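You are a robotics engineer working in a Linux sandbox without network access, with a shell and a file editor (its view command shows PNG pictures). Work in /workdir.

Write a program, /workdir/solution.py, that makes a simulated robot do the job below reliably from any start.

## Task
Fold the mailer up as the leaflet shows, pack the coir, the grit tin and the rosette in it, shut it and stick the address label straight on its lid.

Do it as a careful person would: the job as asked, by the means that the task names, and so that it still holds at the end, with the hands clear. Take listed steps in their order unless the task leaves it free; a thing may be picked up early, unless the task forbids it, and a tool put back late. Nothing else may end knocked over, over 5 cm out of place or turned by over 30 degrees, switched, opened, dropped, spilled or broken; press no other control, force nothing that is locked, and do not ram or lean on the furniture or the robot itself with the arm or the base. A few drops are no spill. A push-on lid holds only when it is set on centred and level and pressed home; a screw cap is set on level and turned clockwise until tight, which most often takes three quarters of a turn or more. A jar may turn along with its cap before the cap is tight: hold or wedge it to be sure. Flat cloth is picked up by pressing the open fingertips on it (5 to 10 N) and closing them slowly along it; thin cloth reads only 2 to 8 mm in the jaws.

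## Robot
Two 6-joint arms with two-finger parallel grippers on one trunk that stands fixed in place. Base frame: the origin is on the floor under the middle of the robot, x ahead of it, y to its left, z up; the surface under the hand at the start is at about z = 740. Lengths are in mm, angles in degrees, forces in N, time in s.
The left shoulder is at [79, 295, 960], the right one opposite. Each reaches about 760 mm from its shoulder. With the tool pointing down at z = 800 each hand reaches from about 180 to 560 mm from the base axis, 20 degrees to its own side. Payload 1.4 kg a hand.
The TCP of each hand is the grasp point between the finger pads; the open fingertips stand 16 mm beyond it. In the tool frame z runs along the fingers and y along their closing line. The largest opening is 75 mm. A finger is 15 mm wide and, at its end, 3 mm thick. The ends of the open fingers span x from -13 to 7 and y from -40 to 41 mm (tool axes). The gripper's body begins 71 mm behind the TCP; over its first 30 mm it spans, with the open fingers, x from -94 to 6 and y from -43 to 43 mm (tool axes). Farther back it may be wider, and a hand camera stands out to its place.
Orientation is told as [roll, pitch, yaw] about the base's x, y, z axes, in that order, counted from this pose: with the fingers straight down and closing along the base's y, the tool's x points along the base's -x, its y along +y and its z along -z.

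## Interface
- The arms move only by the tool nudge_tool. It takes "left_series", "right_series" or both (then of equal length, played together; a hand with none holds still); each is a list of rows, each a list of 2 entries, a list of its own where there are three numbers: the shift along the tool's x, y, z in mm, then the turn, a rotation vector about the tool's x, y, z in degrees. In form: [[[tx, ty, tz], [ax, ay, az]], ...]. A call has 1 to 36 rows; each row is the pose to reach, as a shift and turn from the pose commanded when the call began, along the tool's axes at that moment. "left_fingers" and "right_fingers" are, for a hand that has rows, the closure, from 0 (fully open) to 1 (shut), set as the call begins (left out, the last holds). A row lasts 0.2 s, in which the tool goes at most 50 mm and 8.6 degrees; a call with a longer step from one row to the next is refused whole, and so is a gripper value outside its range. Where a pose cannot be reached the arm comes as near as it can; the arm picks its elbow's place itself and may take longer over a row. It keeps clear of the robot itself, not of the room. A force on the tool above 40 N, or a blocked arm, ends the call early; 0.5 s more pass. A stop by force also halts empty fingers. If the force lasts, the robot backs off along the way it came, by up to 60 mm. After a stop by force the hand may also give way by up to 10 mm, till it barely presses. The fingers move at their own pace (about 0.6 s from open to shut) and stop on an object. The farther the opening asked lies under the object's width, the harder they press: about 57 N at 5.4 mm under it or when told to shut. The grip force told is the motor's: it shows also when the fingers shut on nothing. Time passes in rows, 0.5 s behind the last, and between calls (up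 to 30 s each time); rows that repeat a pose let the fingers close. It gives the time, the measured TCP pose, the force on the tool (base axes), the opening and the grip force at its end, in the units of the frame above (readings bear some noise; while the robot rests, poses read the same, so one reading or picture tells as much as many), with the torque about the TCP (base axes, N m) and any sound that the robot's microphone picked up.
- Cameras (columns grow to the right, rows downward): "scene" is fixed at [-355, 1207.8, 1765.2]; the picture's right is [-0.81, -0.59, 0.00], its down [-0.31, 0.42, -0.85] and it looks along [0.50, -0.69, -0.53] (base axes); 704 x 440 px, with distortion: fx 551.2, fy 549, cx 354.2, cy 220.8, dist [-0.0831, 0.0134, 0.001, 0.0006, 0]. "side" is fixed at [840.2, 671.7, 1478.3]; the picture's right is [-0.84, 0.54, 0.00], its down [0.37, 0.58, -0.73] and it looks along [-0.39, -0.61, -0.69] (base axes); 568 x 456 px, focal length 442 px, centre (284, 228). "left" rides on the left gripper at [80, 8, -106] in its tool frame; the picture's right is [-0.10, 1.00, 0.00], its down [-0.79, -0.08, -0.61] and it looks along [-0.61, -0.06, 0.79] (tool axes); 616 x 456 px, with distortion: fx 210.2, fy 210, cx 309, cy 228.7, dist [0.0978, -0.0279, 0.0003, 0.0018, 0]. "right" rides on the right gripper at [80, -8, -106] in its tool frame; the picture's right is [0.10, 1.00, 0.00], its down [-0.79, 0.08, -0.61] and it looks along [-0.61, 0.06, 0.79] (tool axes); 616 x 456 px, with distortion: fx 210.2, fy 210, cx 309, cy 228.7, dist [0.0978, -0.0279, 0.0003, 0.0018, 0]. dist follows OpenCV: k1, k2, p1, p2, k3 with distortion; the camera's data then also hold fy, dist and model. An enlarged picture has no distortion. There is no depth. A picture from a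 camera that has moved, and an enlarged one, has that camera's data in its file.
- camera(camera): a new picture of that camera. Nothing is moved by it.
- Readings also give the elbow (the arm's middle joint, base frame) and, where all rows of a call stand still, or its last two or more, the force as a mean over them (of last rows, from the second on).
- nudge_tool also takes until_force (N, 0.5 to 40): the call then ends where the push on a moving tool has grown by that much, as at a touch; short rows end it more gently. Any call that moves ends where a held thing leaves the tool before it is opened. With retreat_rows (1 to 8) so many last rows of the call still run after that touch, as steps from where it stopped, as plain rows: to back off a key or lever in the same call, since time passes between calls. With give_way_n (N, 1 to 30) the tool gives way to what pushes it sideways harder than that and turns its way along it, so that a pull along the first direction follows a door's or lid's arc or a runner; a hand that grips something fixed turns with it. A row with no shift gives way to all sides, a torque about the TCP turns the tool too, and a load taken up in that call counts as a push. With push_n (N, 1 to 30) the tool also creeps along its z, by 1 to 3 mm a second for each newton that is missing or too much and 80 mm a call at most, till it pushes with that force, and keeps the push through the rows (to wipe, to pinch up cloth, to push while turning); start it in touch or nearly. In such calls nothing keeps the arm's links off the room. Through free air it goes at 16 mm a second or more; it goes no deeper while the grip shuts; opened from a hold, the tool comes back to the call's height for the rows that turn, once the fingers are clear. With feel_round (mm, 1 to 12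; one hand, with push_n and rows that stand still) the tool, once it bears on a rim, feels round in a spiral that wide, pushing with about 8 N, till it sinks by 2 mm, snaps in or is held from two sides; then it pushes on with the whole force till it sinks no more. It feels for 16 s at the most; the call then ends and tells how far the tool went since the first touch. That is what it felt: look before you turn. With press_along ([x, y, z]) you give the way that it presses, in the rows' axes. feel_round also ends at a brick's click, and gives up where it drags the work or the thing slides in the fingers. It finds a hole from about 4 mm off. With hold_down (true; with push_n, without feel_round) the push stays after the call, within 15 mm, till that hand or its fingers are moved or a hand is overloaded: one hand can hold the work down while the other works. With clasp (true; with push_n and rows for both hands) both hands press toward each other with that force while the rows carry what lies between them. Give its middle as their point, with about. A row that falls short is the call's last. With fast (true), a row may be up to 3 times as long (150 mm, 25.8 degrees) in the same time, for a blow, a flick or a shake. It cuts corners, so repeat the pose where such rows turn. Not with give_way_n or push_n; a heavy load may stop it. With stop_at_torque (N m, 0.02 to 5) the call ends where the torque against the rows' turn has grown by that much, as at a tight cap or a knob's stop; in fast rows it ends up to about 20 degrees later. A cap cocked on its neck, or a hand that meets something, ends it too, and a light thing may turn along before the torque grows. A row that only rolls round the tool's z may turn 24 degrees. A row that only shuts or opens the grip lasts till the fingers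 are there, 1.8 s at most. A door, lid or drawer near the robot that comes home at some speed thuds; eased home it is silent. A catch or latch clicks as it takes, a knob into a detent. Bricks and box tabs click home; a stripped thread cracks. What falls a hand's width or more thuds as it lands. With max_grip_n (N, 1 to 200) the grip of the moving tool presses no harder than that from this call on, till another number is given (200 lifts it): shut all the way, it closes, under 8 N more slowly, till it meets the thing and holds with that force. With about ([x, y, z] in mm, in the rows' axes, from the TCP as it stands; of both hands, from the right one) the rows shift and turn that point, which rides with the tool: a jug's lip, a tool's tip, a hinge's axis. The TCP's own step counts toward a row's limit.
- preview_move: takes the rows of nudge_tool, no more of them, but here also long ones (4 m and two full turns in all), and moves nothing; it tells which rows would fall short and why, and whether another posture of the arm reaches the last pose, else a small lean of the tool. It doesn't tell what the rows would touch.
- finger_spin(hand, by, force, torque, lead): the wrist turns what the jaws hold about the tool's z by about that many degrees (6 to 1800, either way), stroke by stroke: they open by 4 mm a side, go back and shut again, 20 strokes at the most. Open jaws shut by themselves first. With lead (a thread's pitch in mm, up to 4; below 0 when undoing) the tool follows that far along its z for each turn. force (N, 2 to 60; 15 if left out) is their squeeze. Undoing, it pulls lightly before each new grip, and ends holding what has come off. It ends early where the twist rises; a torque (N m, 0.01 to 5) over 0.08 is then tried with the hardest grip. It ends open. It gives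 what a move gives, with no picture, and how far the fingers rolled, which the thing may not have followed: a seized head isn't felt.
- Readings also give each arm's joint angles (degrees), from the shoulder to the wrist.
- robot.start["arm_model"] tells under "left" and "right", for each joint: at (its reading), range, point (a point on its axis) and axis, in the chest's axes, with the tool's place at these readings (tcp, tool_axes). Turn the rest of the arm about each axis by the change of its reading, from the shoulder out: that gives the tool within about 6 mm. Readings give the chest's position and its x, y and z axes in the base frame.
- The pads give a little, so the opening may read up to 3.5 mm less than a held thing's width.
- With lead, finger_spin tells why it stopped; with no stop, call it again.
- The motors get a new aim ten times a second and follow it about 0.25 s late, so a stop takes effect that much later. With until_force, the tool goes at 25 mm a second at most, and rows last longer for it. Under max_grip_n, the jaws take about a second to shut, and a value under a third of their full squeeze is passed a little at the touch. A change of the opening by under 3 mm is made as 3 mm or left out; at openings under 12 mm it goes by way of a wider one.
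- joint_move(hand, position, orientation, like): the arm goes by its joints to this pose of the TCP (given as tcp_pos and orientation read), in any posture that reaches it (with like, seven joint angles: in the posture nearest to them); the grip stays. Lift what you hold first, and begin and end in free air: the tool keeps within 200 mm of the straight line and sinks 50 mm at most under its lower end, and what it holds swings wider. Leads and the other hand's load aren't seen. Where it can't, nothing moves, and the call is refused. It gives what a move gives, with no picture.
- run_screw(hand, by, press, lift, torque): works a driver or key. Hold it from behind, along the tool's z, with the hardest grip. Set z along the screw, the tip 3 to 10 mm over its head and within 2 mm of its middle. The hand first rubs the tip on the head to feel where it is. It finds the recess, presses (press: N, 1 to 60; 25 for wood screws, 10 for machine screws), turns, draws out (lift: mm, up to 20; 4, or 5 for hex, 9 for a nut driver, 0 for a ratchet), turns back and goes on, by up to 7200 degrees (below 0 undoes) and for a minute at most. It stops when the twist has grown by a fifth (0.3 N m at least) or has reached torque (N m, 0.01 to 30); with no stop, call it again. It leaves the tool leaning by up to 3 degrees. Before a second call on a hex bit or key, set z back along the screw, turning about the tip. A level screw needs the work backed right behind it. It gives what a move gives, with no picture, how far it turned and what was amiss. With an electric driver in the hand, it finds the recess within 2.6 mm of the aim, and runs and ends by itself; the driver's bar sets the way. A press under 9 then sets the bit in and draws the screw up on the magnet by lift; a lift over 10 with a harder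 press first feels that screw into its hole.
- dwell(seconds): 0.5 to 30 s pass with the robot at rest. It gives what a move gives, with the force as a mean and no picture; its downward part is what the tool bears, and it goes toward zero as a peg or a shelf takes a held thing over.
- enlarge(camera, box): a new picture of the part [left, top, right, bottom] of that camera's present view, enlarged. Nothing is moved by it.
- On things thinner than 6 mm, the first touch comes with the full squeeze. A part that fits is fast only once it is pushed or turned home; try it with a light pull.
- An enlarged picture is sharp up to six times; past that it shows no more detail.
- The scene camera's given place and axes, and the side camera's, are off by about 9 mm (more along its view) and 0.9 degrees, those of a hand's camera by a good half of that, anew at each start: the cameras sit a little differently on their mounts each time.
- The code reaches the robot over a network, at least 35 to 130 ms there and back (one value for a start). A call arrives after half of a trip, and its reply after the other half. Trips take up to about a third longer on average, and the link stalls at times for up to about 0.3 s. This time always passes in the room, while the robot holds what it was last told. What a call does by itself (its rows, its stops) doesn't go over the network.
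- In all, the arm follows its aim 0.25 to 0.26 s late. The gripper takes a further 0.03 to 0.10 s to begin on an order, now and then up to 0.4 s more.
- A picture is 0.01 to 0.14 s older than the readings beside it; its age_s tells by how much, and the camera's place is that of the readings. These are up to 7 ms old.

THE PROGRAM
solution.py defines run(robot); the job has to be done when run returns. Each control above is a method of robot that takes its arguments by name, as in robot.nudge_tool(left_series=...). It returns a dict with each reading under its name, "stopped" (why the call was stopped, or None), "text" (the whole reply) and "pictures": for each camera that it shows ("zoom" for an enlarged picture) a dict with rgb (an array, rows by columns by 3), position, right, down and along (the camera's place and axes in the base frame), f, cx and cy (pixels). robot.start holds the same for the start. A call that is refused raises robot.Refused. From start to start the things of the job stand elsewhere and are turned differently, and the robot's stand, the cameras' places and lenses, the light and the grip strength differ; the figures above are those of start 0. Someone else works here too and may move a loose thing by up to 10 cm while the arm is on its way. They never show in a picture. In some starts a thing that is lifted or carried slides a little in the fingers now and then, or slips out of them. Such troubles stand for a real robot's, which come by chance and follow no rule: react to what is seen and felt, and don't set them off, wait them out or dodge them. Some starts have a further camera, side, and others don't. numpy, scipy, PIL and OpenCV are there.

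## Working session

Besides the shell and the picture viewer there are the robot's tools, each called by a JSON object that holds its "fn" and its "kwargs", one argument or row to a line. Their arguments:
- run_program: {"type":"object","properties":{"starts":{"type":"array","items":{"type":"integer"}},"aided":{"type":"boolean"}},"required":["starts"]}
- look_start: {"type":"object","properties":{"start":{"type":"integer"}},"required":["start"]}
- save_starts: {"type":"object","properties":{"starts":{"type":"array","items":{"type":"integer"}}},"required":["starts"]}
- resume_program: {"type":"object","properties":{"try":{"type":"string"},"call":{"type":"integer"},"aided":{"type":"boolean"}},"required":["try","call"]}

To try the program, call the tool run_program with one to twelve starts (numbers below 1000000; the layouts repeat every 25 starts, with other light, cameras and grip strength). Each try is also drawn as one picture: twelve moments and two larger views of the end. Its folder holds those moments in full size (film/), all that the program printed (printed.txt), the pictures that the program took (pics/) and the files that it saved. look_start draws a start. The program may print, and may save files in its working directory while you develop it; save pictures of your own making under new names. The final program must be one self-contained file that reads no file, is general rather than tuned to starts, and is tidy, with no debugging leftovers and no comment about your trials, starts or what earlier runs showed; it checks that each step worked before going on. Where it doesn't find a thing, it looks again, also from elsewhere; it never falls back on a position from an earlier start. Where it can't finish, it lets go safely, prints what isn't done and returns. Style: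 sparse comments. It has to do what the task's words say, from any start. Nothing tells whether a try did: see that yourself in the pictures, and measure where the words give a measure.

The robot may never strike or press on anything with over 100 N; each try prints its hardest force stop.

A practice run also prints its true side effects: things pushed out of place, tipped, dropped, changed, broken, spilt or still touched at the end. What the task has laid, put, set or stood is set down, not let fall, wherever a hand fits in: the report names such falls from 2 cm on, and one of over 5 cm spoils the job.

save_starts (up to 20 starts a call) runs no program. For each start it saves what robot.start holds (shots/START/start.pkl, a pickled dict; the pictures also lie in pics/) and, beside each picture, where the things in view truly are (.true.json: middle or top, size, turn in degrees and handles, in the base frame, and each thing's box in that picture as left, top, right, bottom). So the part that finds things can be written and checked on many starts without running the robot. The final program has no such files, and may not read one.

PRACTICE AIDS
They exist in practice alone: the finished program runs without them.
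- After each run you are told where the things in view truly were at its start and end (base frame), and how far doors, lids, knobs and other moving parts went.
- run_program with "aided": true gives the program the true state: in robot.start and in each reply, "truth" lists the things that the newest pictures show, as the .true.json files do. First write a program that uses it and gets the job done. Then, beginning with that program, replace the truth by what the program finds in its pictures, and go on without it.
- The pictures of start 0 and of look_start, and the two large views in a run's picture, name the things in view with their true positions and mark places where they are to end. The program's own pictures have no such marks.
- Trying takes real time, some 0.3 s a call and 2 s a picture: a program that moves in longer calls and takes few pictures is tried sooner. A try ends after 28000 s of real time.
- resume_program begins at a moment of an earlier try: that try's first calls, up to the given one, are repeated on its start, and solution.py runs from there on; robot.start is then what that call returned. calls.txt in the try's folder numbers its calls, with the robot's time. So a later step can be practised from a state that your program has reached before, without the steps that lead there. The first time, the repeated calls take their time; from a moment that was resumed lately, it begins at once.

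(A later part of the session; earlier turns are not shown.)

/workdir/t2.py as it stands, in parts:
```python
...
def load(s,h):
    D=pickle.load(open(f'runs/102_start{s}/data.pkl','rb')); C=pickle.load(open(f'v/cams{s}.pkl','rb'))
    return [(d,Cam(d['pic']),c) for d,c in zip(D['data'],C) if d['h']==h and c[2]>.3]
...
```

```bash
cd /workdir && cat see.py core.py steps.py
```

```text
from kin import *
class Cam:
    def __init__(s,p):
        s.rgb=p['rgb']; s.o=vec(*p['position'])
        s.R=Rotation.from_matrix(np.stack([p['right'],p['down'],p['along']],1)).as_matrix()
        s.f=vec(p['f'],p.get('fy',p['f'])); s.c=vec(p['cx'],p['cy']); s.dist=vec(*p.get('dist',[0]*5))
        I=np.log(s.rgb.astype(np.float32)+12); s.tone=I.mean(2); s.warm=I[...,0]-I[...,2]
        grey=(cv2.blur(s.warm,(3,3))<.2)&(s.tone<4.8)
        s.arm=cv2.dilate(cv2.morphologyEx(grey.astype(np.uint8),cv2.MORPH_OPEN,np.ones((7,7))),np.ones((9,9)))
        s.img=np.dstack([s.tone,1.6*cv2.GaussianBlur(s.warm,(0,0),.7),s.arm.astype(np.float32)])
    def px(s,X):
        d=(X-s.o)@s.R; z=np.maximum(d[...,2],1); x,y=np.clip(d[...,0]/z,-1.9,1.9),np.clip(d[...,1]/z,-1.9,1.9)
        k1,k2,p1,p2,k3=s.dist; r=np.minimum(x*x+y*y,3.2); g=1+k1*r+k2*r*r+k3*r**3
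        return np.stack([x*g+2*p1*x*y+p2*(r+2*x*x),y*g+p1*(r+2*y*y)+2*p2*x*y],-1)*s.f+s.c
    def ray(s,uv):
        K=np.array([[s.f[0],0,s.c[0]],[0,s.f[1],s.c[1]],[0,0,1]])
        n=cv2.undistortPointsIter(np.array(uv,float).reshape(-1,1,2),K,s.dist,None,None,(3,40,1e-8))[:,0]
        return (np.c_[n,np.ones(len(n))]@s.R.T).reshape(*np.shape(uv)[:-1],3)
    def on(s,uv,z): r=s.ray(uv); return s.o+r*(z-s.o[2])/r[...,2:]
    def at(s,uv,img=None):
        m=uv.reshape(len(uv),-1,2).astype(np.float32); img=s.img if img is None else img
        v=cv2.remap(img,m[...,0],m[...,1],cv2.INTER_LINEAR,borderValue=(0,0,1) if img is s.img else 0)
        return v.reshape(*uv.shape[:-1],*img.shape[2:])
def mirrored(P): return P+[(a,-b) for a,b in P[::-1]]
# name: parent, a point of the hinge, its axis, the flat outline
PARTS={'base':(None,(0,0),(0,1,0),mirrored([(-64,103),(64,103)])),
 'front':('base',(-64,0),(0,1,0),mirrored([(-133.5,100),(-64,100)])),
 'back':('base',(64,0),(0,-1,0),mirrored([(64,100),(133,100)])),
 'lid':('back',(133,0),(0,-1,0),mirrored([(133,93),(258,93)])),
 'tuck':('lid',(258,0),(0,-1,0),mirrored([(258,87),(298,87),(309,84),(317,76),(320,65)]))}
for g,k in ((1,'left'),(-1,'right')):
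    for n,(parent,b,P) in {
        'front ear':('front',100,[(-67,100),(-67,157),(-71,161),(-116,161),(-128.5,136),(-131,100)]),
        'back ear':('back',100,[(67,100),(67,157),(71,161),(116,161),(128.5,136),(131,100)]),
        'wing':('lid',93,[(135,93),(136,100),(144,117),(161,137),(188,154),(230,154),(251,93)]),
        'outer':('base',103,[(-66,103),(-66,173),(66,173),(66,103)]),
        'top':(k+' outer',172,[(-63,172),(-63,179),(63,179),(63,172)]),
        'inner':(k+' top',179,[(-62,179),(-58.5,246),(58.5,246),(62,179)])}.items():
        PARTS[k+' '+n]=(parent,(0,g*b),(g,0,0),[(a,g*v) for a,v in P])
NAMES=list(PARTS)
def chain(n): return [n]+chain(PARTS[n][0]) if n else []
MOVES=np.array([[m in chain(n) for m in NAMES] for n in NAMES])
CUT,CREASE,SLOT=0,1,2
def edgelets():
    E=[]
    def add(i,u,v,kind,out):
        n=max(1,round(np.linalg.norm(v-u)/13))
        E.extend(np.r_[i,kind,u+(v-u)*(j+.5)/n,0,(v-u)/n,0,out,0] for j in range(n))
    def along(n,u,v): return all(abs(np.cross(np.r_[w-PARTS[n][1],0],PARTS[n][2])[2])<1.5 for w in (u,v))
    for i,n in enumerate(NAMES):
        P=np.array(PARTS[n][3],float)
        for u,v in zip(P,np.roll(P,-1,0)):
            out=unit([u[1]-v[1],v[0]-u[0]]); out*=np.sign(out@(u-P.mean(0)))
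            if i and along(n,u,v): add(i,u,v,CREASE,out)
            elif np.linalg.norm(u-v)>7.5 and not any(PARTS[m][0]==n and along(m,u,v) for m in NAMES): add(i,u,v,CUT,out)
    for a in (-34,34):
        for b in (-96.7,96.7):
            add(0,vec(a-12,b),vec(a+12,b),SLOT,vec(0,1))
            for e in (-1,1): add(0,vec(a+13.2*e,b-1.2),vec(a+13.2*e,b+1.2),CUT,vec(-e,0))
    E=np.array(E)
    return E[:,0].astype(int),E[:,1].astype(int),E[:,2:5],E[:,5:8],E[:,8:]
PANEL,KIND,MID,SPAN,OUT=edgelets()
def sides(P):
    P=np.array(P,float); N=(np.roll(P,-1,0)-P)[:,::-1]*(1,-1); N/=np.linalg.norm(N,axis=1)[:,None]
    N*=np.sign(((P-P.mean(0))*N).sum(1))[:,None]
    return N,(N*P).sum(1)
SIDES=[sides(PARTS[n][3]) for n in NAMES]
class Mailer:
    def __init__(s,o,R,A={}): s.o=vec(*o); s.R=np.array(R); s.A={n:A.get(n,0.) for n in NAMES}
    def copy(s): return Mailer(s.o,s.R,s.A)
    def panels(s):
        P={}
        for n,(parent,p,axis,_) in PARTS.items():
            Rp,tp=P[parent] if parent else (s.R,s.o+1.5*s.R[:,2]); Q=rv(vec(*axis)*s.A[n]); p=vec(*p,0)
            P[n]=Rp@Q,tp+Rp@(p-Q@p)
        return np.array([v[0] for v in P.values()]),np.array([v[1] for v in P.values()])
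    def edges(s,eye):
        "middles and spans of the edge pieces, on the faces that are turned to the eye"
        Q,t=s.panels(); Qe=Q[PANEL]; turn=lambda V:np.einsum('nij,nj->ni',Qe,V)
        X=turn(MID)+t[PANEL]; N=Qe[:,:,2]
        return X+1.5*N*np.sign(((eye-X)*N).sum(1))[:,None],turn(SPAN)
    def hidden(s,eye,X,slack=5):
        out=np.zeros(len(X),bool); far=np.linalg.norm(X-eye,axis=1)
        for Q,t,(N,c) in zip(*s.panels(),SIDES):
            e=(eye-t)@Q; x=(X-t)@Q; k=e[2]/(e[2]-x[:,2]+1e-9); hit=e[:2]+(x[:,:2]-e[:2])*k[:,None]
            out|=(k>0)&((1-k)*far>slack)&(abs(x[:,2])>1.6)&((hit@N.T-c).max(1)<1.5)
        return out
def smooth(P,sigma,order=0):
    return gaussian_filter1d(P,sigma,1,order=order,mode='nearest')
def profiles(cam,box,reach):
    "for each visible edge piece, how much the picture looks like it at each distance across it"
    X,T=box.edges(cam.o); U=cam.px(X[:,None]+T[:,None]*np.linspace(-.4,.4,7)[:,None]); u=U[:,3]; t=U[:,6]-U[:,0]
    size=np.linalg.norm(t,axis=1); n=t[:,::-1]*(1,-1)/(size[:,None]+1e-9); H,W=cam.tone.shape
    ok=~box.hidden(cam.o,X)&(abs(u-(W/2,H/2))<(W/2-4,H/2-4)).all(1)&((X-cam.o)@cam.R[:,2]>30)&(size>.5)
    i=np.flatnonzero(ok); d=np.arange(-reach,reach+.1,.5)
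    if not len(i): return i,u[i],n[i],d,np.zeros((0,len(d)))
    P=cam.at(U[i,None]+n[i,None,None]*d[:,None,None]).mean(2)
    step=2*np.linalg.norm(smooth(P[...,:2],1.6,1),axis=2)
    scale=np.linalg.norm(cam.px(X[i]+box.panels()[0][PANEL[i]].transpose(0,2,1)[:,0]*OUT[i,:1]+box.panels()[0][PANEL[i]].transpose(0,2,1)[:,1]*OUT[i,1:2])-u[i],axis=1)
    widths=np.array([2.5,4,6,9]); pick=abs(np.log(widths/(4.5*scale[:,None]+1e-3))).argmin(1)
    valley=np.stack([w*w*smooth(P[...,0],w,2) for w in widths])[pick,np.arange(len(i))]
    flat=(KIND[i]==SLOT)|(KIND[i]==CREASE)&(abs(np.array(list(box.A.values())))[PANEL[i]]<15)
    g=np.where(flat[:,None],np.maximum(valley,0)/np.where(KIND[i]==SLOT,.12,.02)[:,None],step/.05)
    peak=(g>=np.roll(g,1,1))&(g>np.roll(g,-1,1))&(smooth(P[...,2],2)<.02)
    return i,u[i],n[i],d,peak*g*g/(1+g*g)*np.minimum(1,.3+size[i]/8)[:,None]
def twists(box,X,i):
    "motion of points of the panels for a unit of each of the mailer's parameters"
    Q,t=box.panels(); J=np.zeros((len(X),3,5+len(NAMES))); J[:,:,:3]=np.eye(3)
    for k in range(3): J[:,:,3+k]=np.cross(np.eye(3)[k],X-box.o)*np.pi/180
    for k,n in enumerate(NAMES[1:],1):
        J[:,:,5+k]=np.cross(Q[k]@PARTS[n][2],X-t[k]-Q[k]@(*PARTS[n][1],0))*np.pi/180*MOVES[PANEL[i],k][:,None]
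    return J
def grad(cam,X,n): return np.stack([((cam.px(X+e*.1)-cam.px(X))*n).sum(1)*10 for e in np.eye(3)],1)
def fit(cam,box,B,sigmas=(6,4,2.5,1.5,1,.8)):
    """Moves the mailer onto the picture's edges. The columns of B are the changes of
    (x, y, z, turn about x, y, z, hinge angles) that one standard deviation allows."""
    z=np.zeros(B.shape[1]); now=box
    for sigma in sigmas:
        i,u,n,d,g=profiles(cam,now,int(2.5*sigma+8))
        if len(i)<8: return box,0.,0
        X=now.edges(cam.o)[0][i]; J=np.einsum('ni,nij->nj',grad(cam,X,n),twists(now,X,i))@B; z0=z
        for _ in range(6):
            w=g*np.exp(-.5*((d-(J@(z-z0))[:,None])/sigma)**2); total=w.sum(1)
            aim=(w@d)/(total+1e-9)+J@z0; k=total/(total+.3)/max(sigma,1.5)**2
            z=np.linalg.solve(J.T*k@J+np.eye(len(z)),J.T*k@aim)
        now=moved(box,B@z)
    good=(g*np.exp(-.5*((d-(J@(z-z0))[:,None])/sigma)**2)).max(1)
    now.info=J.T*k@J; now.good=(i,good); now.z=z; now.res=aim-J@z; now.u=u
    return now,good.sum()-z@z/4,(cam.at(u[:,None])[:,0,2]<.1).sum()
def moved(box,v): return Mailer(box.o+v[:3],rv(v[3:6])@box.R,{n:box.A[n]+a for n,a in zip(NAMES,np.r_[0,v[6:]])})
def about(box,point,shift,turn):
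    "parameter changes for shifts and for turns about a point"
    B=np.zeros((5+len(NAMES),6)); B[:3,:3]=np.eye(3)*shift; B[3:6,3:]=np.eye(3)*turn
    B[:3,3:]=np.cross(np.eye(3),box.o-point).T*np.radians(turn)
    return B
def draw(cam,box,scale=1):
    im=cv2.resize(cam.rgb,None,fx=scale,fy=scale,interpolation=cv2.INTER_CUBIC); X,T=box.edges(cam.o); ok=~box.hidden(cam.o,X)&((X-cam.o)@cam.R[:,2]>30)
    good=dict(zip(*box.good)) if hasattr(box,'good') else {}
    for j in np.flatnonzero(ok):
        a,b=(cam.px(X[j]+np.outer([-.25,.25],T[j]))+.5)*scale-.5
        cv2.line(im,tuple((a*16).astype(int)),tuple((b*16).astype(int)),(0,255,0) if good.get(j,0)>.3 else (255,0,255),1,cv2.LINE_AA,4)
    return im
def fingertips(cam,guess):
    "where the dark fingers end in a hand's picture, near the guessed pixels"
    out=[]; k=4
    for u in np.round(guess).astype(int):
        crop=cam.rgb[u[1]-30:u[1]+45,u[0]-40:u[0]+40].astype(np.float32)
        red=cv2.resize(cv2.GaussianBlur(crop[...,0],(0,0),.6),None,fx=k,fy=k,interpolation=cv2.INTER_CUBIC)
        level=(np.percentile(red[-60:],8)+np.median(red[:160]))/2
        for _ in range(2):
            dark=cv2.morphologyEx((red<level).astype(np.uint8),cv2.MORPH_OPEN,np.ones((7,7)))
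            n,label=cv2.connectedComponents(dark); low=label[-1][label[-1]>0]
            if not len(low): return None
            ys,xs=np.nonzero(label==np.bincount(low).argmax()); y=ys.min(); x=xs[ys<y+3*k].mean()
            if y<4*k or not 8*k<x<72*k: return None
            level=(np.percentile(red[y+5*k:y+20*k,int(x)-3*k:int(x)+3*k],15)+np.median(red[y-4*k:y+4*k,int(x)-8*k:int(x)+8*k]))/2
        out.append(u+(-40,-30)+(vec(x,y-.5)+.5)/k-.5)
    return np.array(out)
def overhead(cam,z,x,y,step,img=None):
    "The picture laid on the level plane at z; rows run along x and columns along y."
    X,Y=np.meshgrid(np.arange(*x,step),np.arange(*y,step),indexing='ij'); P=np.dstack([X,Y,X*0+z])
    return cam.at(np.where(((P-cam.o)@cam.R[:,2]>20)[...,None],cam.px(P),-9),img)
def blank_guesses(cam,count=3):
    "Places at which the outline of the flat blank parts greyer card from warmer wood."
    V=cv2.resize(overhead(cam,TABLE+3,(0,900),(-500,600),2.),None,fx=.5,fy=.5,interpolation=cv2.INTER_AREA)
    G=np.dstack(np.gradient(cv2.GaussianBlur(V[...,1],(0,0),1.2))); G*=(cv2.dilate(V[...,2],np.ones((3,3)))<.1)[...,None]/(norm(G,2)[...,None]+.03)
    G=cv2.GaussianBlur(G.astype(np.float32),(0,0),1); found=[]; cut=(KIND==CUT)&(PANEL>0)
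    for yaw in range(-48,49,3):
        Q=rv((0,0,yaw))[:2,:2]; K=np.zeros((171,171,2),np.float32); i=np.round(MID[cut,:2]@Q.T/4).astype(int)+85
        np.add.at(K,(i[:,0],i[:,1]),OUT[cut,:2]@Q.T)
        S=sum(cv2.filter2D(G[...,c],-1,K[...,c],borderType=cv2.BORDER_CONSTANT) for c in (0,1))[50:145,70:190]
        r,c=np.unravel_index(S.argmax(),S.shape); found.append((S.max(),201+4*r,-219+4*c,yaw))
    best=[]
    for f in sorted(found)[::-1]:
        if all(norm(vec(*f[1:])-b[1:])>12 for b in best): best.append(f)
    return [Mailer((x,y,TABLE),rv((0,0,yaw))) for _,x,y,yaw in best[:count]]
import sys, os
import numpy as np, cv2
from PIL import Image
from scipy.spatial.transform import Rotation as Rot
np.set_printoptions(precision=1,suppress=True,linewidth=170)
from lib0 import R0,ori2R,R2ori,rv,logR,unit,sd,cd,SG,LIM,fk,ik,toolR,KP,tolog,extra,proj,CAM
L,R='left','right'
OTHER={L:R,R:L}
UP=np.array([0,0,1.]); TIP=np.array([1,0,16.]); EDGE=np.array([7,0,16.])
def vec(*v): return np.array(v,float)
def lean(ta=0,tb=0):
    "direction from the fingertip to the wrist for a lean away from the robot (ta) and outward (tb)"
    return unit([np.tan(np.radians(ta)),np.tan(np.radians(tb)),1])
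def slant(el,az):
    "the same from an elevation and an azimuth counted from outward toward the lid"
    return vec(cd(el)*sd(az),cd(el)*cd(az),sd(el))
class Frame:
    def __init__(s,x,y,yaw,z=740.):
        s.o=vec(x,y,z); s.yaw=yaw; s.R=rv([0,0,yaw])
    def axes(s,h): return s.R*[1,SG[h],1]
    def __call__(s,h,tip,up=UP,cam=(-1,0,0),at=TIP,pad=None):
        A=s.axes(h); T=toolR(-A@up,A@vec(*cam)); p=s.o+A@vec(*tip)-T@at
        if pad is not None:
            d=A@vec(*pad); p=p-T[:,1]*np.sign(T[:,1]@d)*np.linalg.norm(d)
        return p,T
    def local(s,h,X): return s.axes(h).T@(X-s.o)
class Bot:
    def __init__(s,robot):
        s.r=robot; s.last=robot.start; s.cmd={}; s.th={}; s.pressed={}; s.note(robot.start)
        for h in SG: s.sync(h)
    def note(s,r):
        if 'left_tcp_pos' in r: s.last=r
        for t in r.get('truth',[]): s.th[t['name']]=t
        s.fresh={t['name'] for t in r.get('truth',[])}
        return r
    def pose(s,h): return np.array(s.last[h+'_tcp_pos']),ori2R(s.last[h+'_orientation'])
    def tip(s,h,at=TIP): p,T=s.pose(h); return p+T@at
    def F(s,h): return np.array(s.last.get(h+'_mean force',s.last[h+'_wrist_force']))
    def width(s,h): return s.last[h+'_grip_width']
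    def sync(s,*hs):
        for h in hs: s.cmd[h]=s.pose(h)
    def level(s,*hs):
        for h in hs: s.cmd[h]=(np.r_[s.cmd[h][0][:2],s.pose(h)[0][2]],s.cmd[h][1])
    def send(s,rows,jaws={},**kw):
        N=len(next(iter(rows.values())))
        for i in range(0,N,36):
            a=dict(kw)
            for h in rows:
                p0,T0=s.cmd[h]
                a[h+'_series']=[[(T0.T@(p-p0)).round(3).tolist(),logR(T0.T@T).round(3).tolist()] for p,T in rows[h][i:i+36]]
                if h in jaws: a[h+'_fingers']=1-jaws[h]/75
                if 'along' in kw: a['press_along']=(T0.T@unit(a.pop('along'))).round(4).tolist()
            r=s.note(s.r.nudge_tool(**a))
            for h in rows: s.cmd[h]=rows[h][i:i+36][-1]
            if 'out of reach' in r['text']: print('  SHORT',extra(r)[0][:5],extra(r)[0][64:170]); s.sync(*rows); break
            if r['stopped']:
                print('  STOP',r['stopped'][:120]); s.sync(*rows); break
        return r
    def go(s,ways,jaws={},step=25,turn=6,rest=0,**kw):
        ways={h:[s.cmd[h]]+(w if isinstance(w,list) else [w]) for h,w in ways.items()}
        rows={h:[] for h in ways}
        for k in range(1,max(len(w) for w in ways.values())):
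            seg={h:(w[min(k-1,len(w)-1)],w[min(k,len(w)-1)]) for h,w in ways.items()}
            n=max(int(np.ceil(max(np.linalg.norm(b[0]-a[0])/step,np.linalg.norm(logR(a[1].T@b[1]))/turn,1e-3))) for a,b in seg.values())
            for h,(a,b) in seg.items():
                d=logR(a[1].T@b[1])
                rows[h]+=[(a[0]+(b[0]-a[0])*i/n,a[1]@rv(d*i/n)) for i in range(1,n+1)]
        return s.send({h:w+w[-1:]*rest for h,w in rows.items()},jaws,**kw)
    def shift(s,ways,jaws={},**kw):
        return s.send({h:[(s.cmd[h][0]+d,s.cmd[h][1]) for d in ds] for h,ds in ways.items()},jaws,**kw)
< truncated lines 247-288 >
...):
        m=s.th['mailer']; return Frame(m['centre'][0],m['centre'][1],m['yaw']+90)
    def st(s,M,tag,h,*names,at=EDGE):
        m=s.th['mailer']; d=M.R.T@(np.array(m['centre'])-M.o)
        A=' '.join('%s=%s'%(''.join(w[0] for w in n.split()),'%.0f'%s.th['mailer '+n]['now'] if 'mailer '+n in s.fresh else '?') for n in names)
        print(tag,h[0],M.local(h,s.tip(h,at)).round(),'F',s.F(h).round(),'w%.0f'%s.width(h),'oF%.0f'%s.F(OTHER[h])[2],A,'u',np.degrees(np.arcsin(M.axes(h).T@-s.pose(h)[1][:,2])).round().astype(int)[:2],*([np.array(s.last[h+'_joint angles'])[[0,1,3,4,5,6]].round().astype(int)] if getattr(s,'q',0) else []),'M %.0f %.0f %.0f r%.0f t%.0f'%(*d,m['yaw']+90-M.yaw,m['tilt']))
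    def all(s):
        m=s.th['mailer']
        print('  ALL',' | '.join(f"{n[7:]} {t['now']:.0f}" for n,t in s.th.items() if 'now' in t and abs(t['now'])>2 and n in s.fresh),'| M',m['centre'],m['yaw']+90,m['tilt'])
def lead(h,pose,F,at=EDGE):
    "the command that brings a fingertip to this pose against the force F"
    P,A,T=fk(h,ik(h,*pose)[0]); J=np.cross(A,(P[6]+T@at-P[:6])/1000).T
    return pose[0]+1000*J@((J.T@F)/KP),pose[1]
from core import *
def drag(B,M,T,pts=(10,135,0)):
    at=lambda F,h,z: (F(h,vec(*pts)+UP*z)[0]+(F.R@R0-R0)@TIP,R0)
    B.go({h:[at(M,h,70),at(M,h,14)] for h in SG},{h:0 for h in SG},rest=1)
    for h in SG: B.feel(h)
    goal={h:B.pose(h)[0]+at(T,h,0)[0]-at(M,h,0)[0] for h in SG}
    for i in range(4):
        d={h:(goal[h]-B.pose(h)[0])*[1,1,0] for h in SG}; far=max(np.linalg.norm(v) for v in d.values())
        if far<4: break
        n=int(far/12)+1
        B.shift({h:[d[h]*min(1,i/n) for i in range(1,n+2)] for h in SG},push_n=6); B.st(T,'drag',L,at=TIP)
    B.sync(L,R); B.shift({h:[UP*z for z in (4,15,40,70,70)] for h in SG}); B.sync(L,R); B.st(T,'up',L,at=TIP)
def hinge(a,b,th,r,rw=0,e=0):
    "a point of the lid assembly and its axes, with the back wall at th degrees"
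    rh=vec(cd(th),0,sd(th)); n=vec(-sd(th),0,cd(th)); w=vec(0,cd(e),0)+n*sd(e)
    return vec(a,b,1.5)+r*rh+rw*w,rh,n,w
def wing_pose(M,wall,lid,e,inc=0,rw=56,d=(0,0,0),r=69):
    p,rh,n,w=hinge(64+69*cd(wall),93,lid,r,rw,e)
    return M(L,p+UP*69*sd(wall)+d,w*cd(inc)+rh*sd(inc),-rh,vec(-3,0,-2))
def pinch_wing(B,M,e=35):
    s=lambda t: B.st(M,t,L,'left lid wing','lid','back wall')
    G=lambda *a,**k: wing_pose(M,*a,**k)
    B.go({L:[G(0,0,e,d=(0,34,70)),G(0,0,e,d=(0,32,3))]},{L:46},rest=1); B.settle({L:G(0,0,e,d=(0,32,0))}); s('set')
    B.go({L:G(0,0,e)},step=8,rest=1); s('in')
    B.go({L:G(0,0,e)},{L:0},rest=4); s('shut')
def carry(B,M,ahead=80):
    s=lambda t: B.st(M,t,L,'left lid wing','lid','back wall','left back ear')
    G=lambda th,e,inc=0,**k: wing_pose(M,th,th,e,inc,**k)
    H=lambda z: M(R,(-35,35,z),lean(-20,10),(0,1,0))
    B.go({R:[H(90),H(14)]},{R:0},rest=1); B.hold(R,22); s('held')
    B.go({L:[G(*v) for v in [(12,33),(25,30),(45,26,3),(70,20,10),(90,15,22),(70,16,20),(46,18,16)]]},step=12,rest=1); s('rest')
    B.unhold(R,30*UP); s('free')
    M=Frame(*(M.o+M.R@(ahead,0,0))[:2],M.yaw)
    B.go({L:G(46,18,16),R:H(40)},step=15); s('moved')
    B.go({R:H(14)},rest=1); B.hold(R,22); s('held')
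    B.go({L:[G(*v) for v in [(70,16,22),(90,10,30),(104,0,32)]]+[G(106,0,32,d=(0,0,-10))]},step=12,rest=1); s(106)
    B.unhold(R,M.R@(-12,-10,25)); s('free')
    P=lambda a,b,z: M(R,(a,b,z),lean(-3,5),heading(0))
    B.go({R:[M(R,(-55,120,60),lean(-20,10),heading(0)),M(R,(-45,210,130),lean(-14,8),heading(0))]}); s('away')
    B.go({L:[G(125,-5,32,d=(0,0,-10)),G(144,-10,32,d=(0,0,-10))],R:P(40,220,130)},step=16,rest=1); s(142)
    return M
def flatten(B,M0):
    M=B.truth(); s=lambda t: B.st(M0,t,L,'left lid wing','lid','back wall','left back ear'); r=lambda t: B.st(M,t,R,'back wall','lid','right back ear',at=TIP)
    G=lambda wall,lid,e=-10,f=0,dz=0: lead(L,wing_pose(M,wall,lid,e,32,r=66,d=(0,0,dz)),f*M.R@(sd(lid),0,-cd(lid)))
    P=lambda a,b,z,ta=7: M(R,(a,b,z),lean(ta,5),heading(0))
    B.go({R:[P(22,50,110,0),P(22,50,56)]},rest=1); s('on'); r('on')
    for th,f in ((142,3),(156,7),(167,6),(173,6),(178,5)):
        B.go({L:G(min(th,160),138,dz=-4),R:lead(R,P(64+57*cd(th),50,2+60*sd(th)),M.R@(-f,0,-2*f),TIP)},step=5,rest=1); r(th)
    B.go({L:[G(158,120,-3,3),G(158,102,4,4)]},step=8,rest=1); s('bent'); r('bent')
    B.zoom('scene',M.o+(40,0,60),130,'s1')
    B.go({L:[G(155,130,-6),G(140,132,-8,0,-5)],R:[B.cmd[R],P(20,50,60)]},step=12); s('eased')
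    B.go({R:[P(40,70,110,0),P(90,230,130,0)]}); s('off')
    B.go({L:[G(120,100,2,0,-4),G(94,70,12,0,-3)]},step=12,rest=1); s('up')
    p,T=B.cmd[L]; B.go({L:(p,T)},{L:36},rest=2); B.go({L:(p-T[:,2]*45,T)},step=15,rest=1); s('off')
    B.zoom('scene',M.o+(40,0,60),130,'s2')
def wing_pry(B,M):
    s=lambda t: B.st(M,t,L,'left lid wing','lid',at=TIP)
    pry(B,M,L,(206,154),(0,-1,0),(-1,0,0),side=.28,angle=36,s=s)
def pry(B,M,h,edge,d,cam,side=0,angle=40,s=lambda t:0,wait=0,force=24,grip=9,w=75):
    "one fingertip pins the card at a crease, the other squeezes the flap's edge, and the hand rolls the flap up"
    d=vec(*d); up=unit(UP-d*.1+vec(*cam)*side)
    W=lambda z: M(h,vec(*edge,z)-d*8,up,cam,TIP,pad=-d*w/2)
    B.go({h:[W(100),W(12)]},{h:w},rest=1)
    d=M.axes(h)@d; ax=np.cross(UP,d); k=np.sign(B.cmd[h][1][:,1]@d); outer,inner=TIP-(0,w/2*k,0),TIP+(0,w/2*k,0)
    B.feel(h); s('down'); p0=B.pose(h)[0]
    B.shift({h:[d*min(24,5*i) for i in range(1,8)]},push_n=3,along=-UP); s('slid')
    B.shift({h:[-d*(18-(B.pose(h)[0]-p0)@d)]*2},push_n=3,along=-UP); s('eased')
    B.shift({h:[0*UP]*5},push_n=force,along=-UP); s('pressed')
    for i in range(12):
        share=.5-np.array(B.last[h+'_moment'])@ax/(w/1000*B.F(h)[2]); print(' %.2f'%share,end='')
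        if share>.6: break
        B.turn(h,ax,1.2,outer,push_n=force,along=-UP,rest=1)
    B.shift({h:[0*UP]*6},{h:0},push_n=force,along=-UP,max_grip_n=grip); s('shut')
    if B.width(h)<62: raise SystemExit('missed')
    B.turn(h,ax,angle,inner,step=3,push_n=force,along=-UP); s('roll')
    if wait: B.note(B.r.dwell(seconds=wait)); s('wait')
    B.shift({h:[0*UP]*2},{h:75},max_grip_n=200); s('open')
    B.sync(h); B.shift({h:[(UP-d*.4)*z for z in (4,8,12,25,40)]}); B.sync(h); s('off')
def front_pose(M,th,r,f,ta,tb=12,az=35,b=42):
    n=vec(sd(th),0,cd(th))
    return lead(L,M(L,vec(-64-r*cd(th),b,1.5+r*sd(th))-n*3,lean(ta,tb),heading(az),EDGE),M.R@n*f)
def front_push(B,M):
    s=lambda t: B.st(M,t,L,'front wall','back wall','left front ear')
    W=lambda a,z,fa=0,fz=0,tb=15: lead(L,M(L,(a,40,z),lean(-18,tb),heading(0),EDGE,pad=(-15,0,0)),M.R@(fa,0,fz))
    H=lambda a,z: M(R,(a,25,z),lean(-3,14),heading(0))
    B.go({L:[W(-125,100),W(-144,60),W(-144,8)],R:[H(-30,130),H(5,80),H(19,14)]},{L:30,R:0},rest=1); B.settle({L:W(-144,3)}); s('near')
    B.hold(R,26); B.st(M,'held',R,'back wall',at=TIP)
    B.go({L:W(-130,2,5)},step=6,rest=1); s('under')
    B.go({L:[W(*v) for v in [(-126,15,6,3),(-117,27,6,3,18),(-97,35,6,3,24),(-76,44,6.5,2,30)]]},step=6,rest=1); s('up')
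    B.go({L:[W(-105,50,0,0,24),W(-112,80),W(-138,75)]},step=15); s('out')
    P=lambda *a,**k: front_pose(M,*a,**k)
    B.go({L:[P(25,85,0,-24,az=0),P(28,72,0,-24,az=0)]},{L:0},rest=1); s('behind')
    for w in [[(40,58,2,-25,12,5),(65,52,5,-30,12,15),(90,50,6,-36,12,25)],[(120,51,6,-38)],[(140,52,10,-38)],[(150,53,20,-36)],[(158,53,25,-34)],[(164,53,25,-34)]]:
        B.go({L:[P(*v) for v in w]},step=6,rest=1); s(w[-1][0])
    B.zoom('scene',M.o+(0,0,40),130,'s1')
    B.go({L:[P(150,53,8,-36),P(130,53,0,-38),P(90,55,0,-36,12,25),P(60,80,0,-30,12,10),P(70,140,0,-20,12,0)]},step=15,rest=1); s('off')
    B.unhold(R,M.R@(-15,0,100)); s('free')
    B.zoom('scene',M.o+(0,0,40),130,'s2')
def heading(c): return vec(sd(c),cd(c),0)
def ear_pose(M,h,e,eps,r,wall=78,z=32,off=4,c=205,ta=-6,tb=12,F=0):
    "e is -1 for a front ear and 1 for a back ear"
    n=vec(-e*cd(eps),-sd(eps),0); p=vec(e*(64+z/np.tan(np.radians(wall))-r*sd(eps)),100+r*cd(eps),z)-n*off
    return lead(h,M(h,p,lean(ta,tb),heading(c),vec(4,0,16)),M.axes(h)@n*F)
def hold_pose(M,h,z): return M(h,(10,10,z),lean(-8,30),heading(-20))
def ears(B,M,h,which=((-1,'front'),(1,'back'))):
    o=OTHER[h]
    B.go({h:M(h,(-90,165,130),lean(-6,8),heading(205)),o:[hold_pose(M,o,130),hold_pose(M,o,14)]},{h:0,o:0},rest=1); B.hold(o,26)
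    for e,n in which:
        s=lambda t: B.st(M,t,h,'%s %s ear'%(h,n),n+' wall',at=vec(4,0,16))
        c=198 if e<0 else 190
        P=lambda eps,r,off=4,F=2,z=36: ear_pose(M,h,e,eps,r,78,z,off,c,-6-max(0,e)*eps/13,8+eps/10,F)
        B.go({h:[P(0,52,22,0,100),P(0,50,22,0)] if e<0 else [P(20,80,-20,0,85),P(0,82,42,0,85),P(0,80,42,0),P(0,52,42,0),P(0,50,10,0)]},rest=1)
        B.go({h:[P(*v) for v in [(20,48),(45,46),(70,45),(90,44),(120,44),(150,44)]]},step=8,rest=1); s('in')
        B.go({h:[P(110,44,4,0),P(70,48,8,0),P(55,55,12,0),P(55,55,12,0,90)]},step=15,rest=1); s('off')
    B.zoom('scene',M.o+(0,0,40),130,'s'+h)
    B.unhold(o,110*UP)
def mid_hold(M,h,z): return M(h,(-25,35,z),lean(-10,12))
def side_pose(M,h,b,z,tb,w=0,F=(0,0),k=-1,ta=-15,a=-12):
    "k is -1 for the inner finger and 1 for the outer one"
    up=unit(vec(0,sd(tb),cd(tb))+(np.tan(np.radians(ta)),0,0))
    return lead(h,M(h,(a,b,z),up,at=TIP,pad=vec(0,k*cd(tb),-k*sd(tb))*(w/2+1e-3)),M.axes(h)@vec(0,*F),TIP)
def watch(B,M,h,side=None):
    side=side or h
    def s(t,h=h):
        B.st(M,t,h,side+' outer wall',side+' wall top',side+' inner wall',side+' front ear',side+' back ear','front wall','back wall',at=TIP)
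        e=[e for e in extra(B.last) if 'stop' not in e]
        if e: print('    ',e)
    return s
def hold_ears(B,M,h):
    s=watch(B,M,h); S=lambda b,z,a=8: side_pose(M,h,b,z,0,ta=-34,a=a)
    B.go({h:[S(170,100,-10),S(106,90,-5),S(106,40,6),S(106,14)]},{h:46},rest=1); B.settle({h:S(106,10)}); s('over')
    B.go({h:S(100,10)},{h:20},rest=1); B.shift({h:[0*UP]*2},{h:0}); s('shut')
def side_wall(B,M,h,tilt=7):
    s=watch(B,M,h); S=lambda *a,**k: side_pose(M,h,*a,ta=-29,**k)
    o=OTHER[h]; ax=M.R@(SG[h],0,0); flat=B.cmd[o]
    B.turn(o,ax,tilt,TIP); s('tilted')
    B.go({h:[S(200,150,20),S(272,90,30),S(275,22,30)]},{h:0},rest=1); s('near')
    B.go({h:[S(230,22,32),S(228,34,32,0,(-3,1))]},step=8,rest=1); s('under')
    B.go({h:[S(*v) for v in [(218,48,32,0,(-3,1)),(200,66,35,0,(-2,1))]],o:flat},step=8,turn=2,rest=1); s('up'); need(B,h+' outer wall',4)
    B.shift({h:[0*UP]*2},{h:75}); s('open')
    B.go({h:[S(*v) for v in [(140,103,38,75,(-2,0)),(104,113,42,75,(-3,0)),(72,102,45,75,(-3,-2))]]},step=8,rest=1); s('over')
    B.go({h:S(54,72,45,75,(0,-4))},step=8,rest=1); s('down')
    for w,tb in [(60,36),(45,27),(30,16),(18,6),(0,0)]:
        B.go({h:S(105,24,tb,max(w,10),(-4,0),1)},{h:w},rest=2,max_grip_n=30); s(w)
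def need(B,name,least):
    if 'mailer '+name in B.fresh and B.th['mailer '+name]['now']<least: raise SystemExit('FAILED '+name)
def side_pry(B,M,h):
    s=lambda t: B.st(M,t,h,h+' outer wall',h+' wall top',h+' inner wall',at=TIP)
    pry(B,M,h,(-32,250),(0,-1,0),(-1,0,0),side=.1,angle=38,s=s)
def front_pry(B,M):
    s=lambda t: B.st(M,t,L,'front wall',at=TIP)
    pry(B,M,L,(-133.5,22),(1,0,0),(0,1,0),side=.12,angle=34,s=s)
def park(B,*hs):
    B.go({h:[(B.cmd[h][0]*[1,1,0]+UP*max(900,B.cmd[h][0][2]),B.cmd[h][1]),(vec(300,SG[h]*300,930),R0)] for h in hs},step=40,turn=8)

def wall_grip(M,h,th,r=46,inc=0,b=58,d=(0,0,0)):
    w=vec(-cd(th),0,sd(th)); return M(h,vec(-64,b,1.5)+r*w+d,w*cd(inc)+vec(0,sd(inc),0),heading(0))
def front_grip(B,M,h,e=47,w=60,inc=22,b=50):
    s=lambda t: B.st(M,t,h,'front wall','back wall',at=TIP)
    W=lambda a,z: M(h,(a,b,z),vec(-cd(e)*cd(inc),sd(inc),sd(e)*cd(inc)),heading(0),pad=vec(-sd(e),0,-cd(e))*w/2)
    B.go({h:[wall_grip(M,h,70,160,inc,b),W(-154,60),W(-154,30)]},{h:w}); B.go({h:W(-154,18)},step=6,rest=1); s('over')
    B.feel(h,5); s('down'); d=M.R@(1,0,0); ax=M.R@(0,1,0)
    B.level(h); B.shift({h:[2*UP]*2+[d*min(32,6*i)+2*UP for i in range(1,8)]}); s('slid')
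    B.shift({h:[UP*z for z in (2,4,6,6,6)]},{h:0}); s('shut')
    if B.width(h)<1: raise SystemExit('missed')
    B.turn(h,ax,90-e,TIP+(0,0,62),step=4,push_n=3,along=-UP); s('up')
    B.turn(h,ax,42-90,TIP+(0,0,62),step=5,push_n=3,along=-UP); s('back'); B.level(h)
    B.shift({h:[0*UP]*2},{h:24}); s('open')
    B.shift({h:[M.R@(cd(42),0,-sd(42))*r for r in (6,12,18,18)]}); s('deeper')
    B.shift({h:[0*UP]*3},{h:0}); s('shut')
    B.turn(h,ax,80-42,TIP+(0,0,48),step=4,push_n=3,along=-UP); s('up'); B.level(h)
def tow(B,h,M,T,force=3):
    "slides the box, held by a wall, from M to T"
    p,A=B.cmd[h]; Q=T.R@M.R.T
    B.go({h:(T.o+Q@(p-M.o),Q@A)},step=15,turn=4,rest=1,push_n=force,along=-UP); B.level(h); B.st(T,'towed',h,'front wall','back wall',at=TIP)
def back_ear(B,M,h,start=-35,wall=84):
    s=lambda t: B.st(M,t,h,h+' back ear','back wall','front wall',at=vec(4,0,16))
    def P(eps,r=45,off=4,F=2,z=36):
        c,ta,tb=[np.interp(eps,[-55,0,30,60,90,120,150],v) for v in ([240,240,228,212,202,200,200],[5,-10,-20,-27,-28,-31,-35],[34,34,32,30,22,20,20])]
        return ear_pose(M,h,1,eps,r,wall,z,off,c,ta,tb,F)
    B.go({h:[P(0,110,0,0,120),P(start,92,26,0,50),P(start,90,26,0),P(start,40,24,0)]},{h:0},rest=1); s('behind')
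    for w in [[(start,36),(0,34)],[(30,34),(60,35)],[(90,36),(120,38)],[(140,40),(160,42)]]:
        B.go({h:[P(*v) for v in w]},step=8,rest=1); s(w[-1][0])
    B.go({h:[P(120,44,4,0),P(85,48,8,0),P(70,55,14,0),P(70,55,14,0,90)]},step=15,rest=1); s('off')
def front_ear(B,M,h,wall=80):
    s=lambda t: B.st(M,t,h,h+' front ear','front wall','back wall',at=vec(4,0,16))
    P=lambda eps,r=45,off=4,F=2,z=36: ear_pose(M,h,-1,eps,r,wall,z,off,208,-6+max(0,eps)/25,8+max(0,eps)/12,F)
    B.go({h:[P(0,52,24,0,100),P(0,50,24,0)]},{h:0},rest=1); s('behind')
    for w in [[(20,42),(45,42),(70,42)],[(90,42),(120,42)],[(140,44),(165,44)]]:
        B.go({h:[P(*v) for v in w]},step=8,rest=1); s(w[-1][0])
    B.go({h:[P(120,44,4,0),P(85,48,8,0),P(70,55,14,0),P(70,55,14,0,90)]},step=15,rest=1); s('off')
def roll(B,M,h):
    s=lambda t: (B.st(M,t,h,h+' outer wall',h+' wall top',h+' inner wall',h+' front ear',h+' back ear','front wall','back wall',at=TIP),print('    ',extra(B.last)) if extra(B.last) else 0)
    S=lambda *a,**k: side_pose(M,h,*a,**k)
    for v in [(125,96,38,0,(-3,0)),(100,92,40,0,(-5,0)),(88,88,40,0,(-7,-3)),(81,78,40,0,(-5,-7)),(80,68,40,0,(-2,-9)),(81,60,40,0,(0,-9))]:
        B.go({h:S(*v)},step=5,rest=1); s(v[:2])
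    B.go({h:S(81,60,40,60,(0,-9))},{h:60},rest=1); s('open')
    for w,tb,z in [(50,32,22),(36,20,26),(22,8,26),(0,0,24)]:
        B.go({h:S(106,z,tb,max(w,10),(0,0),1)},{h:w},rest=2); s(w)
    B.shift({h:[0*UP]*3},{h:30}); s('open')
def stand_back(B,M,h):
    s=lambda t: B.st(M,t,h,'back wall','lid',h+' lid wing',h+' back ear','front wall',at=TIP)
    P=lambda a,b=130,z=138: M(h,(a,b,z),slant(40,0),(0,0,-1))
    B.go({h:[P(40,200,140),P(122,195),P(122)]},{h:0},rest=1); s('behind')
    B.go({h:P(48)},step=10,rest=1); s('pushed')
    B.go({h:[P(85),P(85,200)]},step=15,rest=1); s('off')
```

```bash
cd /workdir && ./lg 121; ls runs/121_start15 runs/121_start15/film; cat lg cat.py lint.py chk.py; python3 -c "
import json
t=json.load(open('shots/15/pics/000_scene.true.json'))
for x in (t if isinstance(t,list) else t['things']):
    if 'label' in x['name'] or x['name'] in ('mailer','mailer lid'): print(x)
"
```

```text
{'name': 'address label', 'centre': [375.0, -320.0, 815.0], 'size': [100.0, 92.0, 0.0], 'yaw': -100.0, 'tilt': 0, 'foot_top_z': [814.0, 816.0]}
{'name': 'label feeder', 'centre': [412.0, -327.0, 777.0], 'size': [120.0, 118.0, 75.0], 'yaw': -100.0, 'tilt': 0, 'foot_top_z': [740.0, 815.0]}
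{'name': 'mailer lid', 'centre': [453.0, 82.0, 808.0], 'moves': 'turns', 'axis': [0.06, -1.0, 0.0], 'pivot': [516.0, 85.0, 810.0], 'now': 91.0, 'shut_open': [90.0, 0.0]}
== label /386 t=713
386 713.0 s nudge_tool
runs/121_start15:
a1.png
a2.png
a3.png
a4.png
calls.txt
film
film.png
log.txt
pics
printed.txt
solution.py

runs/121_start15/film:
00_650s.png
01_650s.png
02_650s.png
03_685s.png
04_685s.png
05_685s.png
06_685s.png
07_685s.png
08_685s.png
09_713s.png
10_713s.png
11_713s.png
#!/bin/bash
d=$(ls -d /workdir/runs/* | tail -1); [ -n "$1" ] && d=$(ls -d /workdir/runs/$1_*)
cat $d/log.txt | cut -c1-260; grep -A12 Traceback $d/printed.txt | tail -8; tail -1 $d/calls.txt
import sys,glob
from PIL import Image
d=sorted(glob.glob('/workdir/runs/*'))[-1] if not sys.argv[1].isdigit() else glob.glob('/workdir/runs/%s_*'%sys.argv[1])[0]
names=[a for a in sys.argv[1:] if not a.isdigit()]
fs=[f for n in names for f in sorted(glob.glob(d+'/'+n+'.png'))]
ims=[Image.open(f) for f in fs]; n=len(ims); c=1 if n==1 else 2 if n<=4 else 3 if n<=9 else 4
w=min(704,1600//c); h=int(w*max(i.size[1]/i.size[0] for i in ims))
W=Image.new('RGB',(w*c,h*((n+c-1)//c)))
for j,i in enumerate(ims): W.paste(i.resize((w,int(w*i.size[1]/i.size[0])),Image.LANCZOS),((j%c)*w,(j//c)*h))
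W.save('/workdir/v/a.png'); print(d,[f.split('/')[-1] for f in fs])
import sys,symtable,builtins,importlib
for m in sys.argv[1:] or ['solution','job','bot','see']:
    mod=importlib.import_module(m)
    def walk(t):
        for s in t.get_symbols():
            if s.is_global() and s.is_referenced() and not hasattr(mod,s.get_name()) and not hasattr(builtins,s.get_name()): print('UNDEFINED',m,t.get_name(),s.get_name())
        for c in t.get_children(): walk(c)
    walk(symtable.symtable(open(m+'.py').read(),m,'exec'))
import model, job, numpy as np
from job import *
def rep(tag,h,pose,w,A,M,lim=14): model.report(tag,h,pose,w,A,M,lim)
BOX=dict(front=90,back=90,fe=90,be=90,outer=90,top=90,inner=90,lid=-4)
{'name': 'mailer', 'centre': [368.0, 19.0, 741.0], 'size': [206.0, 128.0, 3.0], 'yaw': -91.0, 'tilt': 0, 'foot_top_z': [740.0, 743.0], 'box': [294, 206, 365, 272]}
{'name': 'address label', 'centre': [375.0, -320.0, 815.0], 'size': [100.0, 92.0, 0.0], 'yaw': -100.0, 'tilt': 0, 'foot_top_z': [814.0, 816.0], 'box': [268, 137, 302, 160]}
```

```bash
cd /workdir && sed -n 68,112p core.py; cat model.py | head -80; python3 cat.py 121 'a?'
```

```text
        return s.send({h:w+w[-1:]*rest for h,w in rows.items()},jaws,**kw)
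    def shift(s,ways,jaws={},**kw):
        return s.send({h:[(s.cmd[h][0]+d,s.cmd[h][1]) for d in ds] for h,ds in ways.items()},jaws,**kw)
    def settle(s,goals,tries=2,tol=1.2):
        for i in range(tries):
            e={h:g[0]-s.pose(h)[0] for h,g in goals.items()}
            if max(np.linalg.norm(v) for v in e.values())<tol: break
            s.shift({h:[v*min(.8,12/np.linalg.norm(v))]*2 for h,v in e.items()})
        for h,g in goals.items(): s.cmd[h]=(np.array(g[0]),s.cmd[h][1])
    def turn(s,h,axis,angle,at,step=3,jaws={},rest=1,**kw):
        p,T=s.cmd[h]; c=p+T@at; n=int(abs(angle)/step)+1
        Rs=[rv(axis*angle*min(1,i/n)) for i in range(1,n+1+rest)]
        return s.send({h:[(c+Q@(p-c),Q@T) for Q in Rs]},jaws,**kw)
    def give(s,h,F,at=TIP):
        "command shift that makes a fingertip push with the force F"
        P,A,T=fk(h,np.array(s.last[h+'_joint angles'])[[0,1,3,4,5,6]])
        J=np.cross(A,(P[6]+T@at-P[:6])/1000).T
        return 1000*J@((J.T@vec(*F))/KP)
    def feel(s,h,force=8):
        "lowers the hand till it stands on something"
        for rows in (5,3,3,3,3,3):
            z=s.tip(h)[2]; s.shift({h:[0*UP]*rows},push_n=force,along=-UP)
            if z-s.tip(h)[2]<1 or s.F(h)[2]>force+1: return True
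    def hold(s,h,force=22,brace=0*UP):
        s.feel(h); s.pressed[h]=0*UP; more=force-8
        for i in range(3):
            g=s.give(h,-UP*more+brace*(i==0)); n=int(np.linalg.norm(g)/8)+1; s.pressed[h]=s.pressed[h]+g
            s.shift({h:[g*min(1,i/n) for i in range(1,n+2)]})
            more=force+2-s.F(h)[2]
            if more<5: break
    def unhold(s,h,up=50*UP):
        g=s.pressed.pop(h,0*UP); s.shift({h:[-g/2,-g,-g]+[-g+up*i/3 for i in (1,2,3,3)]}); s.sync(h)
    # development aids
    def pic(s,cam,name=None):
        p=s.note(s.r.camera(camera=cam))['pictures'][cam]
        if name: Image.fromarray(p['rgb']).save(name+'.png')
        return p
    def zoom(s,cam,X,w,name):
        if not hasattr(s,'cams'): s.cams=dict(s.r.start.get('pictures',{}))
        if cam not in s.cams: s.cams[cam]=s.pic(cam)
        c=proj(s.cams[cam],X); H,W=s.cams[cam]['rgb'].shape[:2]
        h=w*H/W; x=np.clip(c[0],w,W-w); y=np.clip(c[1],h,H-h)
        p=s.note(s.r.enlarge(camera=cam,box=[int(x-w),int(y-h),int(x+w),int(y+h)]))['pictures']['zoom']
        Image.fromarray(p['rgb']).save(name+'.png'); return p
    def truth(s):
from core import *
from scipy.spatial import ConvexHull
# flat outlines (a,b) for the left half; name: parent, hinge point, hinge axis, polygon
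def sym(P): return P+[(a,-b) for a,b in P[::-1]]
PARTS={
 'base':(None,None,None,sym([(-64,103),(64,103)])),
 'front':('base',(-64,0),(0,1,0),sym([(-133.5,100),(-64,100)])),
 'back':('base',(64,0),(0,-1,0),sym([(64,100),(133,100)])),
 'lid':('back',(133,0),(0,-1,0),sym([(133,93),(258,93)])),
 'tuck':('lid',(258,0),(0,-1,0),sym([(258,87),(300,87),(312,83),(318,75),(320,64)]))}
for s,k in ((1,'L'),(-1,'R')):
    m=lambda P:[(a,s*b) for a,b in P]
    PARTS.update({
    'fe'+k:('front',(0,s*100),(s,0,0),m([(-67,100),(-67,157),(-71,161),(-116,161),(-128.5,136),(-131,100)])),
    'be'+k:('back',(0,s*100),(s,0,0),m([(67,100),(67,157),(71,161),(116,161),(128.5,136),(131,100)])),
    'wing'+k:('lid',(0,s*93),(s,0,0),m([(136,93),(136,100),(143,118),(160,137),(188,154),(230,154),(251,93)])),
    'outer'+k:('base',(0,s*103),(s,0,0),m([(-67,103),(67,103),(67,172),(-67,172)])),
    'top'+k:('outer'+k,(0,s*172),(s,0,0),m([(-63,172),(63,172),(63,179),(-63,179)])),
    'inner'+k:('top'+k,(0,s*179),(s,0,0),m([(-62,179),(62,179),(58.5,247),(-58.5,247)]))})
def place(name,A):
    par,p,ax,_=PARTS[name]
    if par is None: return np.eye(3),vec(0,0,1.5)
    Rp,tp=place(par,A); Rk=rv(vec(*ax)*A.get(name,A.get(name[:-1],0))); p=vec(*p,0)
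    return Rp@Rk,tp+Rp@(p-Rk@p)
_g={}
def grid(name):
    if name not in _g:
        P=np.array(PARTS[name][3],np.float32); lo,hi=P.min(0),P.max(0)
        G=[(a,b) for a in np.arange(lo[0],hi[0],4) for b in np.arange(lo[1],hi[1],4) if cv2.pointPolygonTest(P,(float(a),float(b)),False)>0]
        for u,v in zip(P,np.roll(P,1,0)): G+=list(np.linspace(u,v,int(np.linalg.norm(u-v)/2)+2))
        _g[name]=np.c_[np.array(G),np.zeros(len(G))]
    return _g[name]
def cloud(name,A): Rk,t=place(name,A); return grid(name)@Rk.T+t
def box(x,y,z): return np.array([(a,b,c) for a in x for b in y for c in z],float)
def pieces(w):
    y=w/2; out={}
    for s,k in ((1,'+'),(-1,'-')):
        a=[(7,0,16),(7,2.5,16),(-5,0,16),(-5,2.5,16),(7,0,-10),(7,7.5,-10),(-26,0,-10),(-26,7.5,-10)]
        b=[(7,0,-10),(7,7.5,-10),(-26,0,-10),(-26,7.5,-10),(7,0,-52),(7,24,-52),(-52,16,-33),(-52,0,-33),(-72,0,-52),(-72,24,-52)]
        out['tip'+k]=(np.array(a,float)+(0,y,0))*(1,s,1); out['fin'+k]=(np.array(b,float)+(0,y,0))*(1,s,1)
        out['root'+k]=(box((-98,7),(0,24),(-62,-52))+(0,y,0))*(1,s,1)
    out['body']=box((-97,5),(-42,42),(-87,-62)); out['cam']=box((70,100),(-23,23),(-125,-95)); out['stalk']=box((-14,85),(-8,8),(-150,-120))
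    out['neck']=box((-74,-14),(-30,30),(-200,-87)); out['motor']=box((-110,-14),(-30,30),(-200,-140))
    return out
_h={}
def clear(pose,w,A,M,names=None,lim=12):
    if w not in _h: _h[w]={k:ConvexHull(P).equations for k,P in pieces(w).items()}
    p,T=pose; res=[]
    for n in names or PARTS:
        X=(cloud(n,A)@M.R.T+M.o-p)@T
        d={k:(X@E[:,:3].T+E[:,3]).max(1).min()-1.5 for k,E in _h[w].items()}
        res+=[(v,n,k) for k,v in d.items() if v<lim]
    return sorted(res)
def report(tag,h,pose,w,A,M,lim=12):
    q,m=ik(h,*pose); X=np.concatenate(list(pieces(w).values()))@pose[1].T+pose[0]; Y=(X-M.o)@M.axes(h)
    low=X[X[:,2]<850]; l75=Y[Y[:,2]<80]
    seen=set(); c=['ARM/%s %.0f'%(n,v) for v,n in wrist(h,pose,A,M) if v<lim+8][:1]
    for v,n,k in clear(pose,w,A,M,lim=lim):
        if (n,k[:3]) not in seen: seen.add((n,k[:3])); c.append('%s/%s %.0f'%(n,k,v))
    print(tag,'m%.0f'%m,q.round().astype(int),'z%.0f x%.0f b%.0f'%(Y[:,2].min(),low[:,0].min() if len(low) else 999,l75[:,1].max() if len(l75) else 0),' '.join(c))
_s={}
def skin(w):
    if w not in _s:
        out={}
        for k,P in pieces(w).items():
            H=ConvexHull(P); G=[]
            for a,b,c in P[H.simplices]:
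                n=int(max(np.linalg.norm(b-a),np.linalg.norm(c-a))/9)+1
                G+=[a+(b-a)*i/n+(c-a)*j/n for i in range(n+1) for j in range(n+1-i)]
            out[k]=np.unique(np.round(G),axis=0)
        _s[w]=(np.concatenate(list(out.values())),np.concatenate([[k]*len(v) for k,v in out.items()]))
    return _s[w]
def gap(pa,wa,pb,wb):
    from scipy.spatial import cKDTree
    (A,na),(Bq,nb)=skin(wa),skin(wb)
    d,j=cKDTree(Bq@pb[1].T+pb[0]).query(A@pa[1].T+pa[0]); i=d.argmin()
    return round(d[i]),str(na[i]),str(nb[j[i]])
def balls(h,pose):
    v=[28,-48,-26,54,-4,52,42,-89,44]
    q,m=ik(h,*pose); P,A,T=fk(h,q); x4=A[4]*SG[h]; z4=unit(P[3]-P[4]); p=pose[0]; S=[]
/workdir/runs/121_start15 ['a1.png', 'a2.png', 'a3.png', 'a4.png']
```

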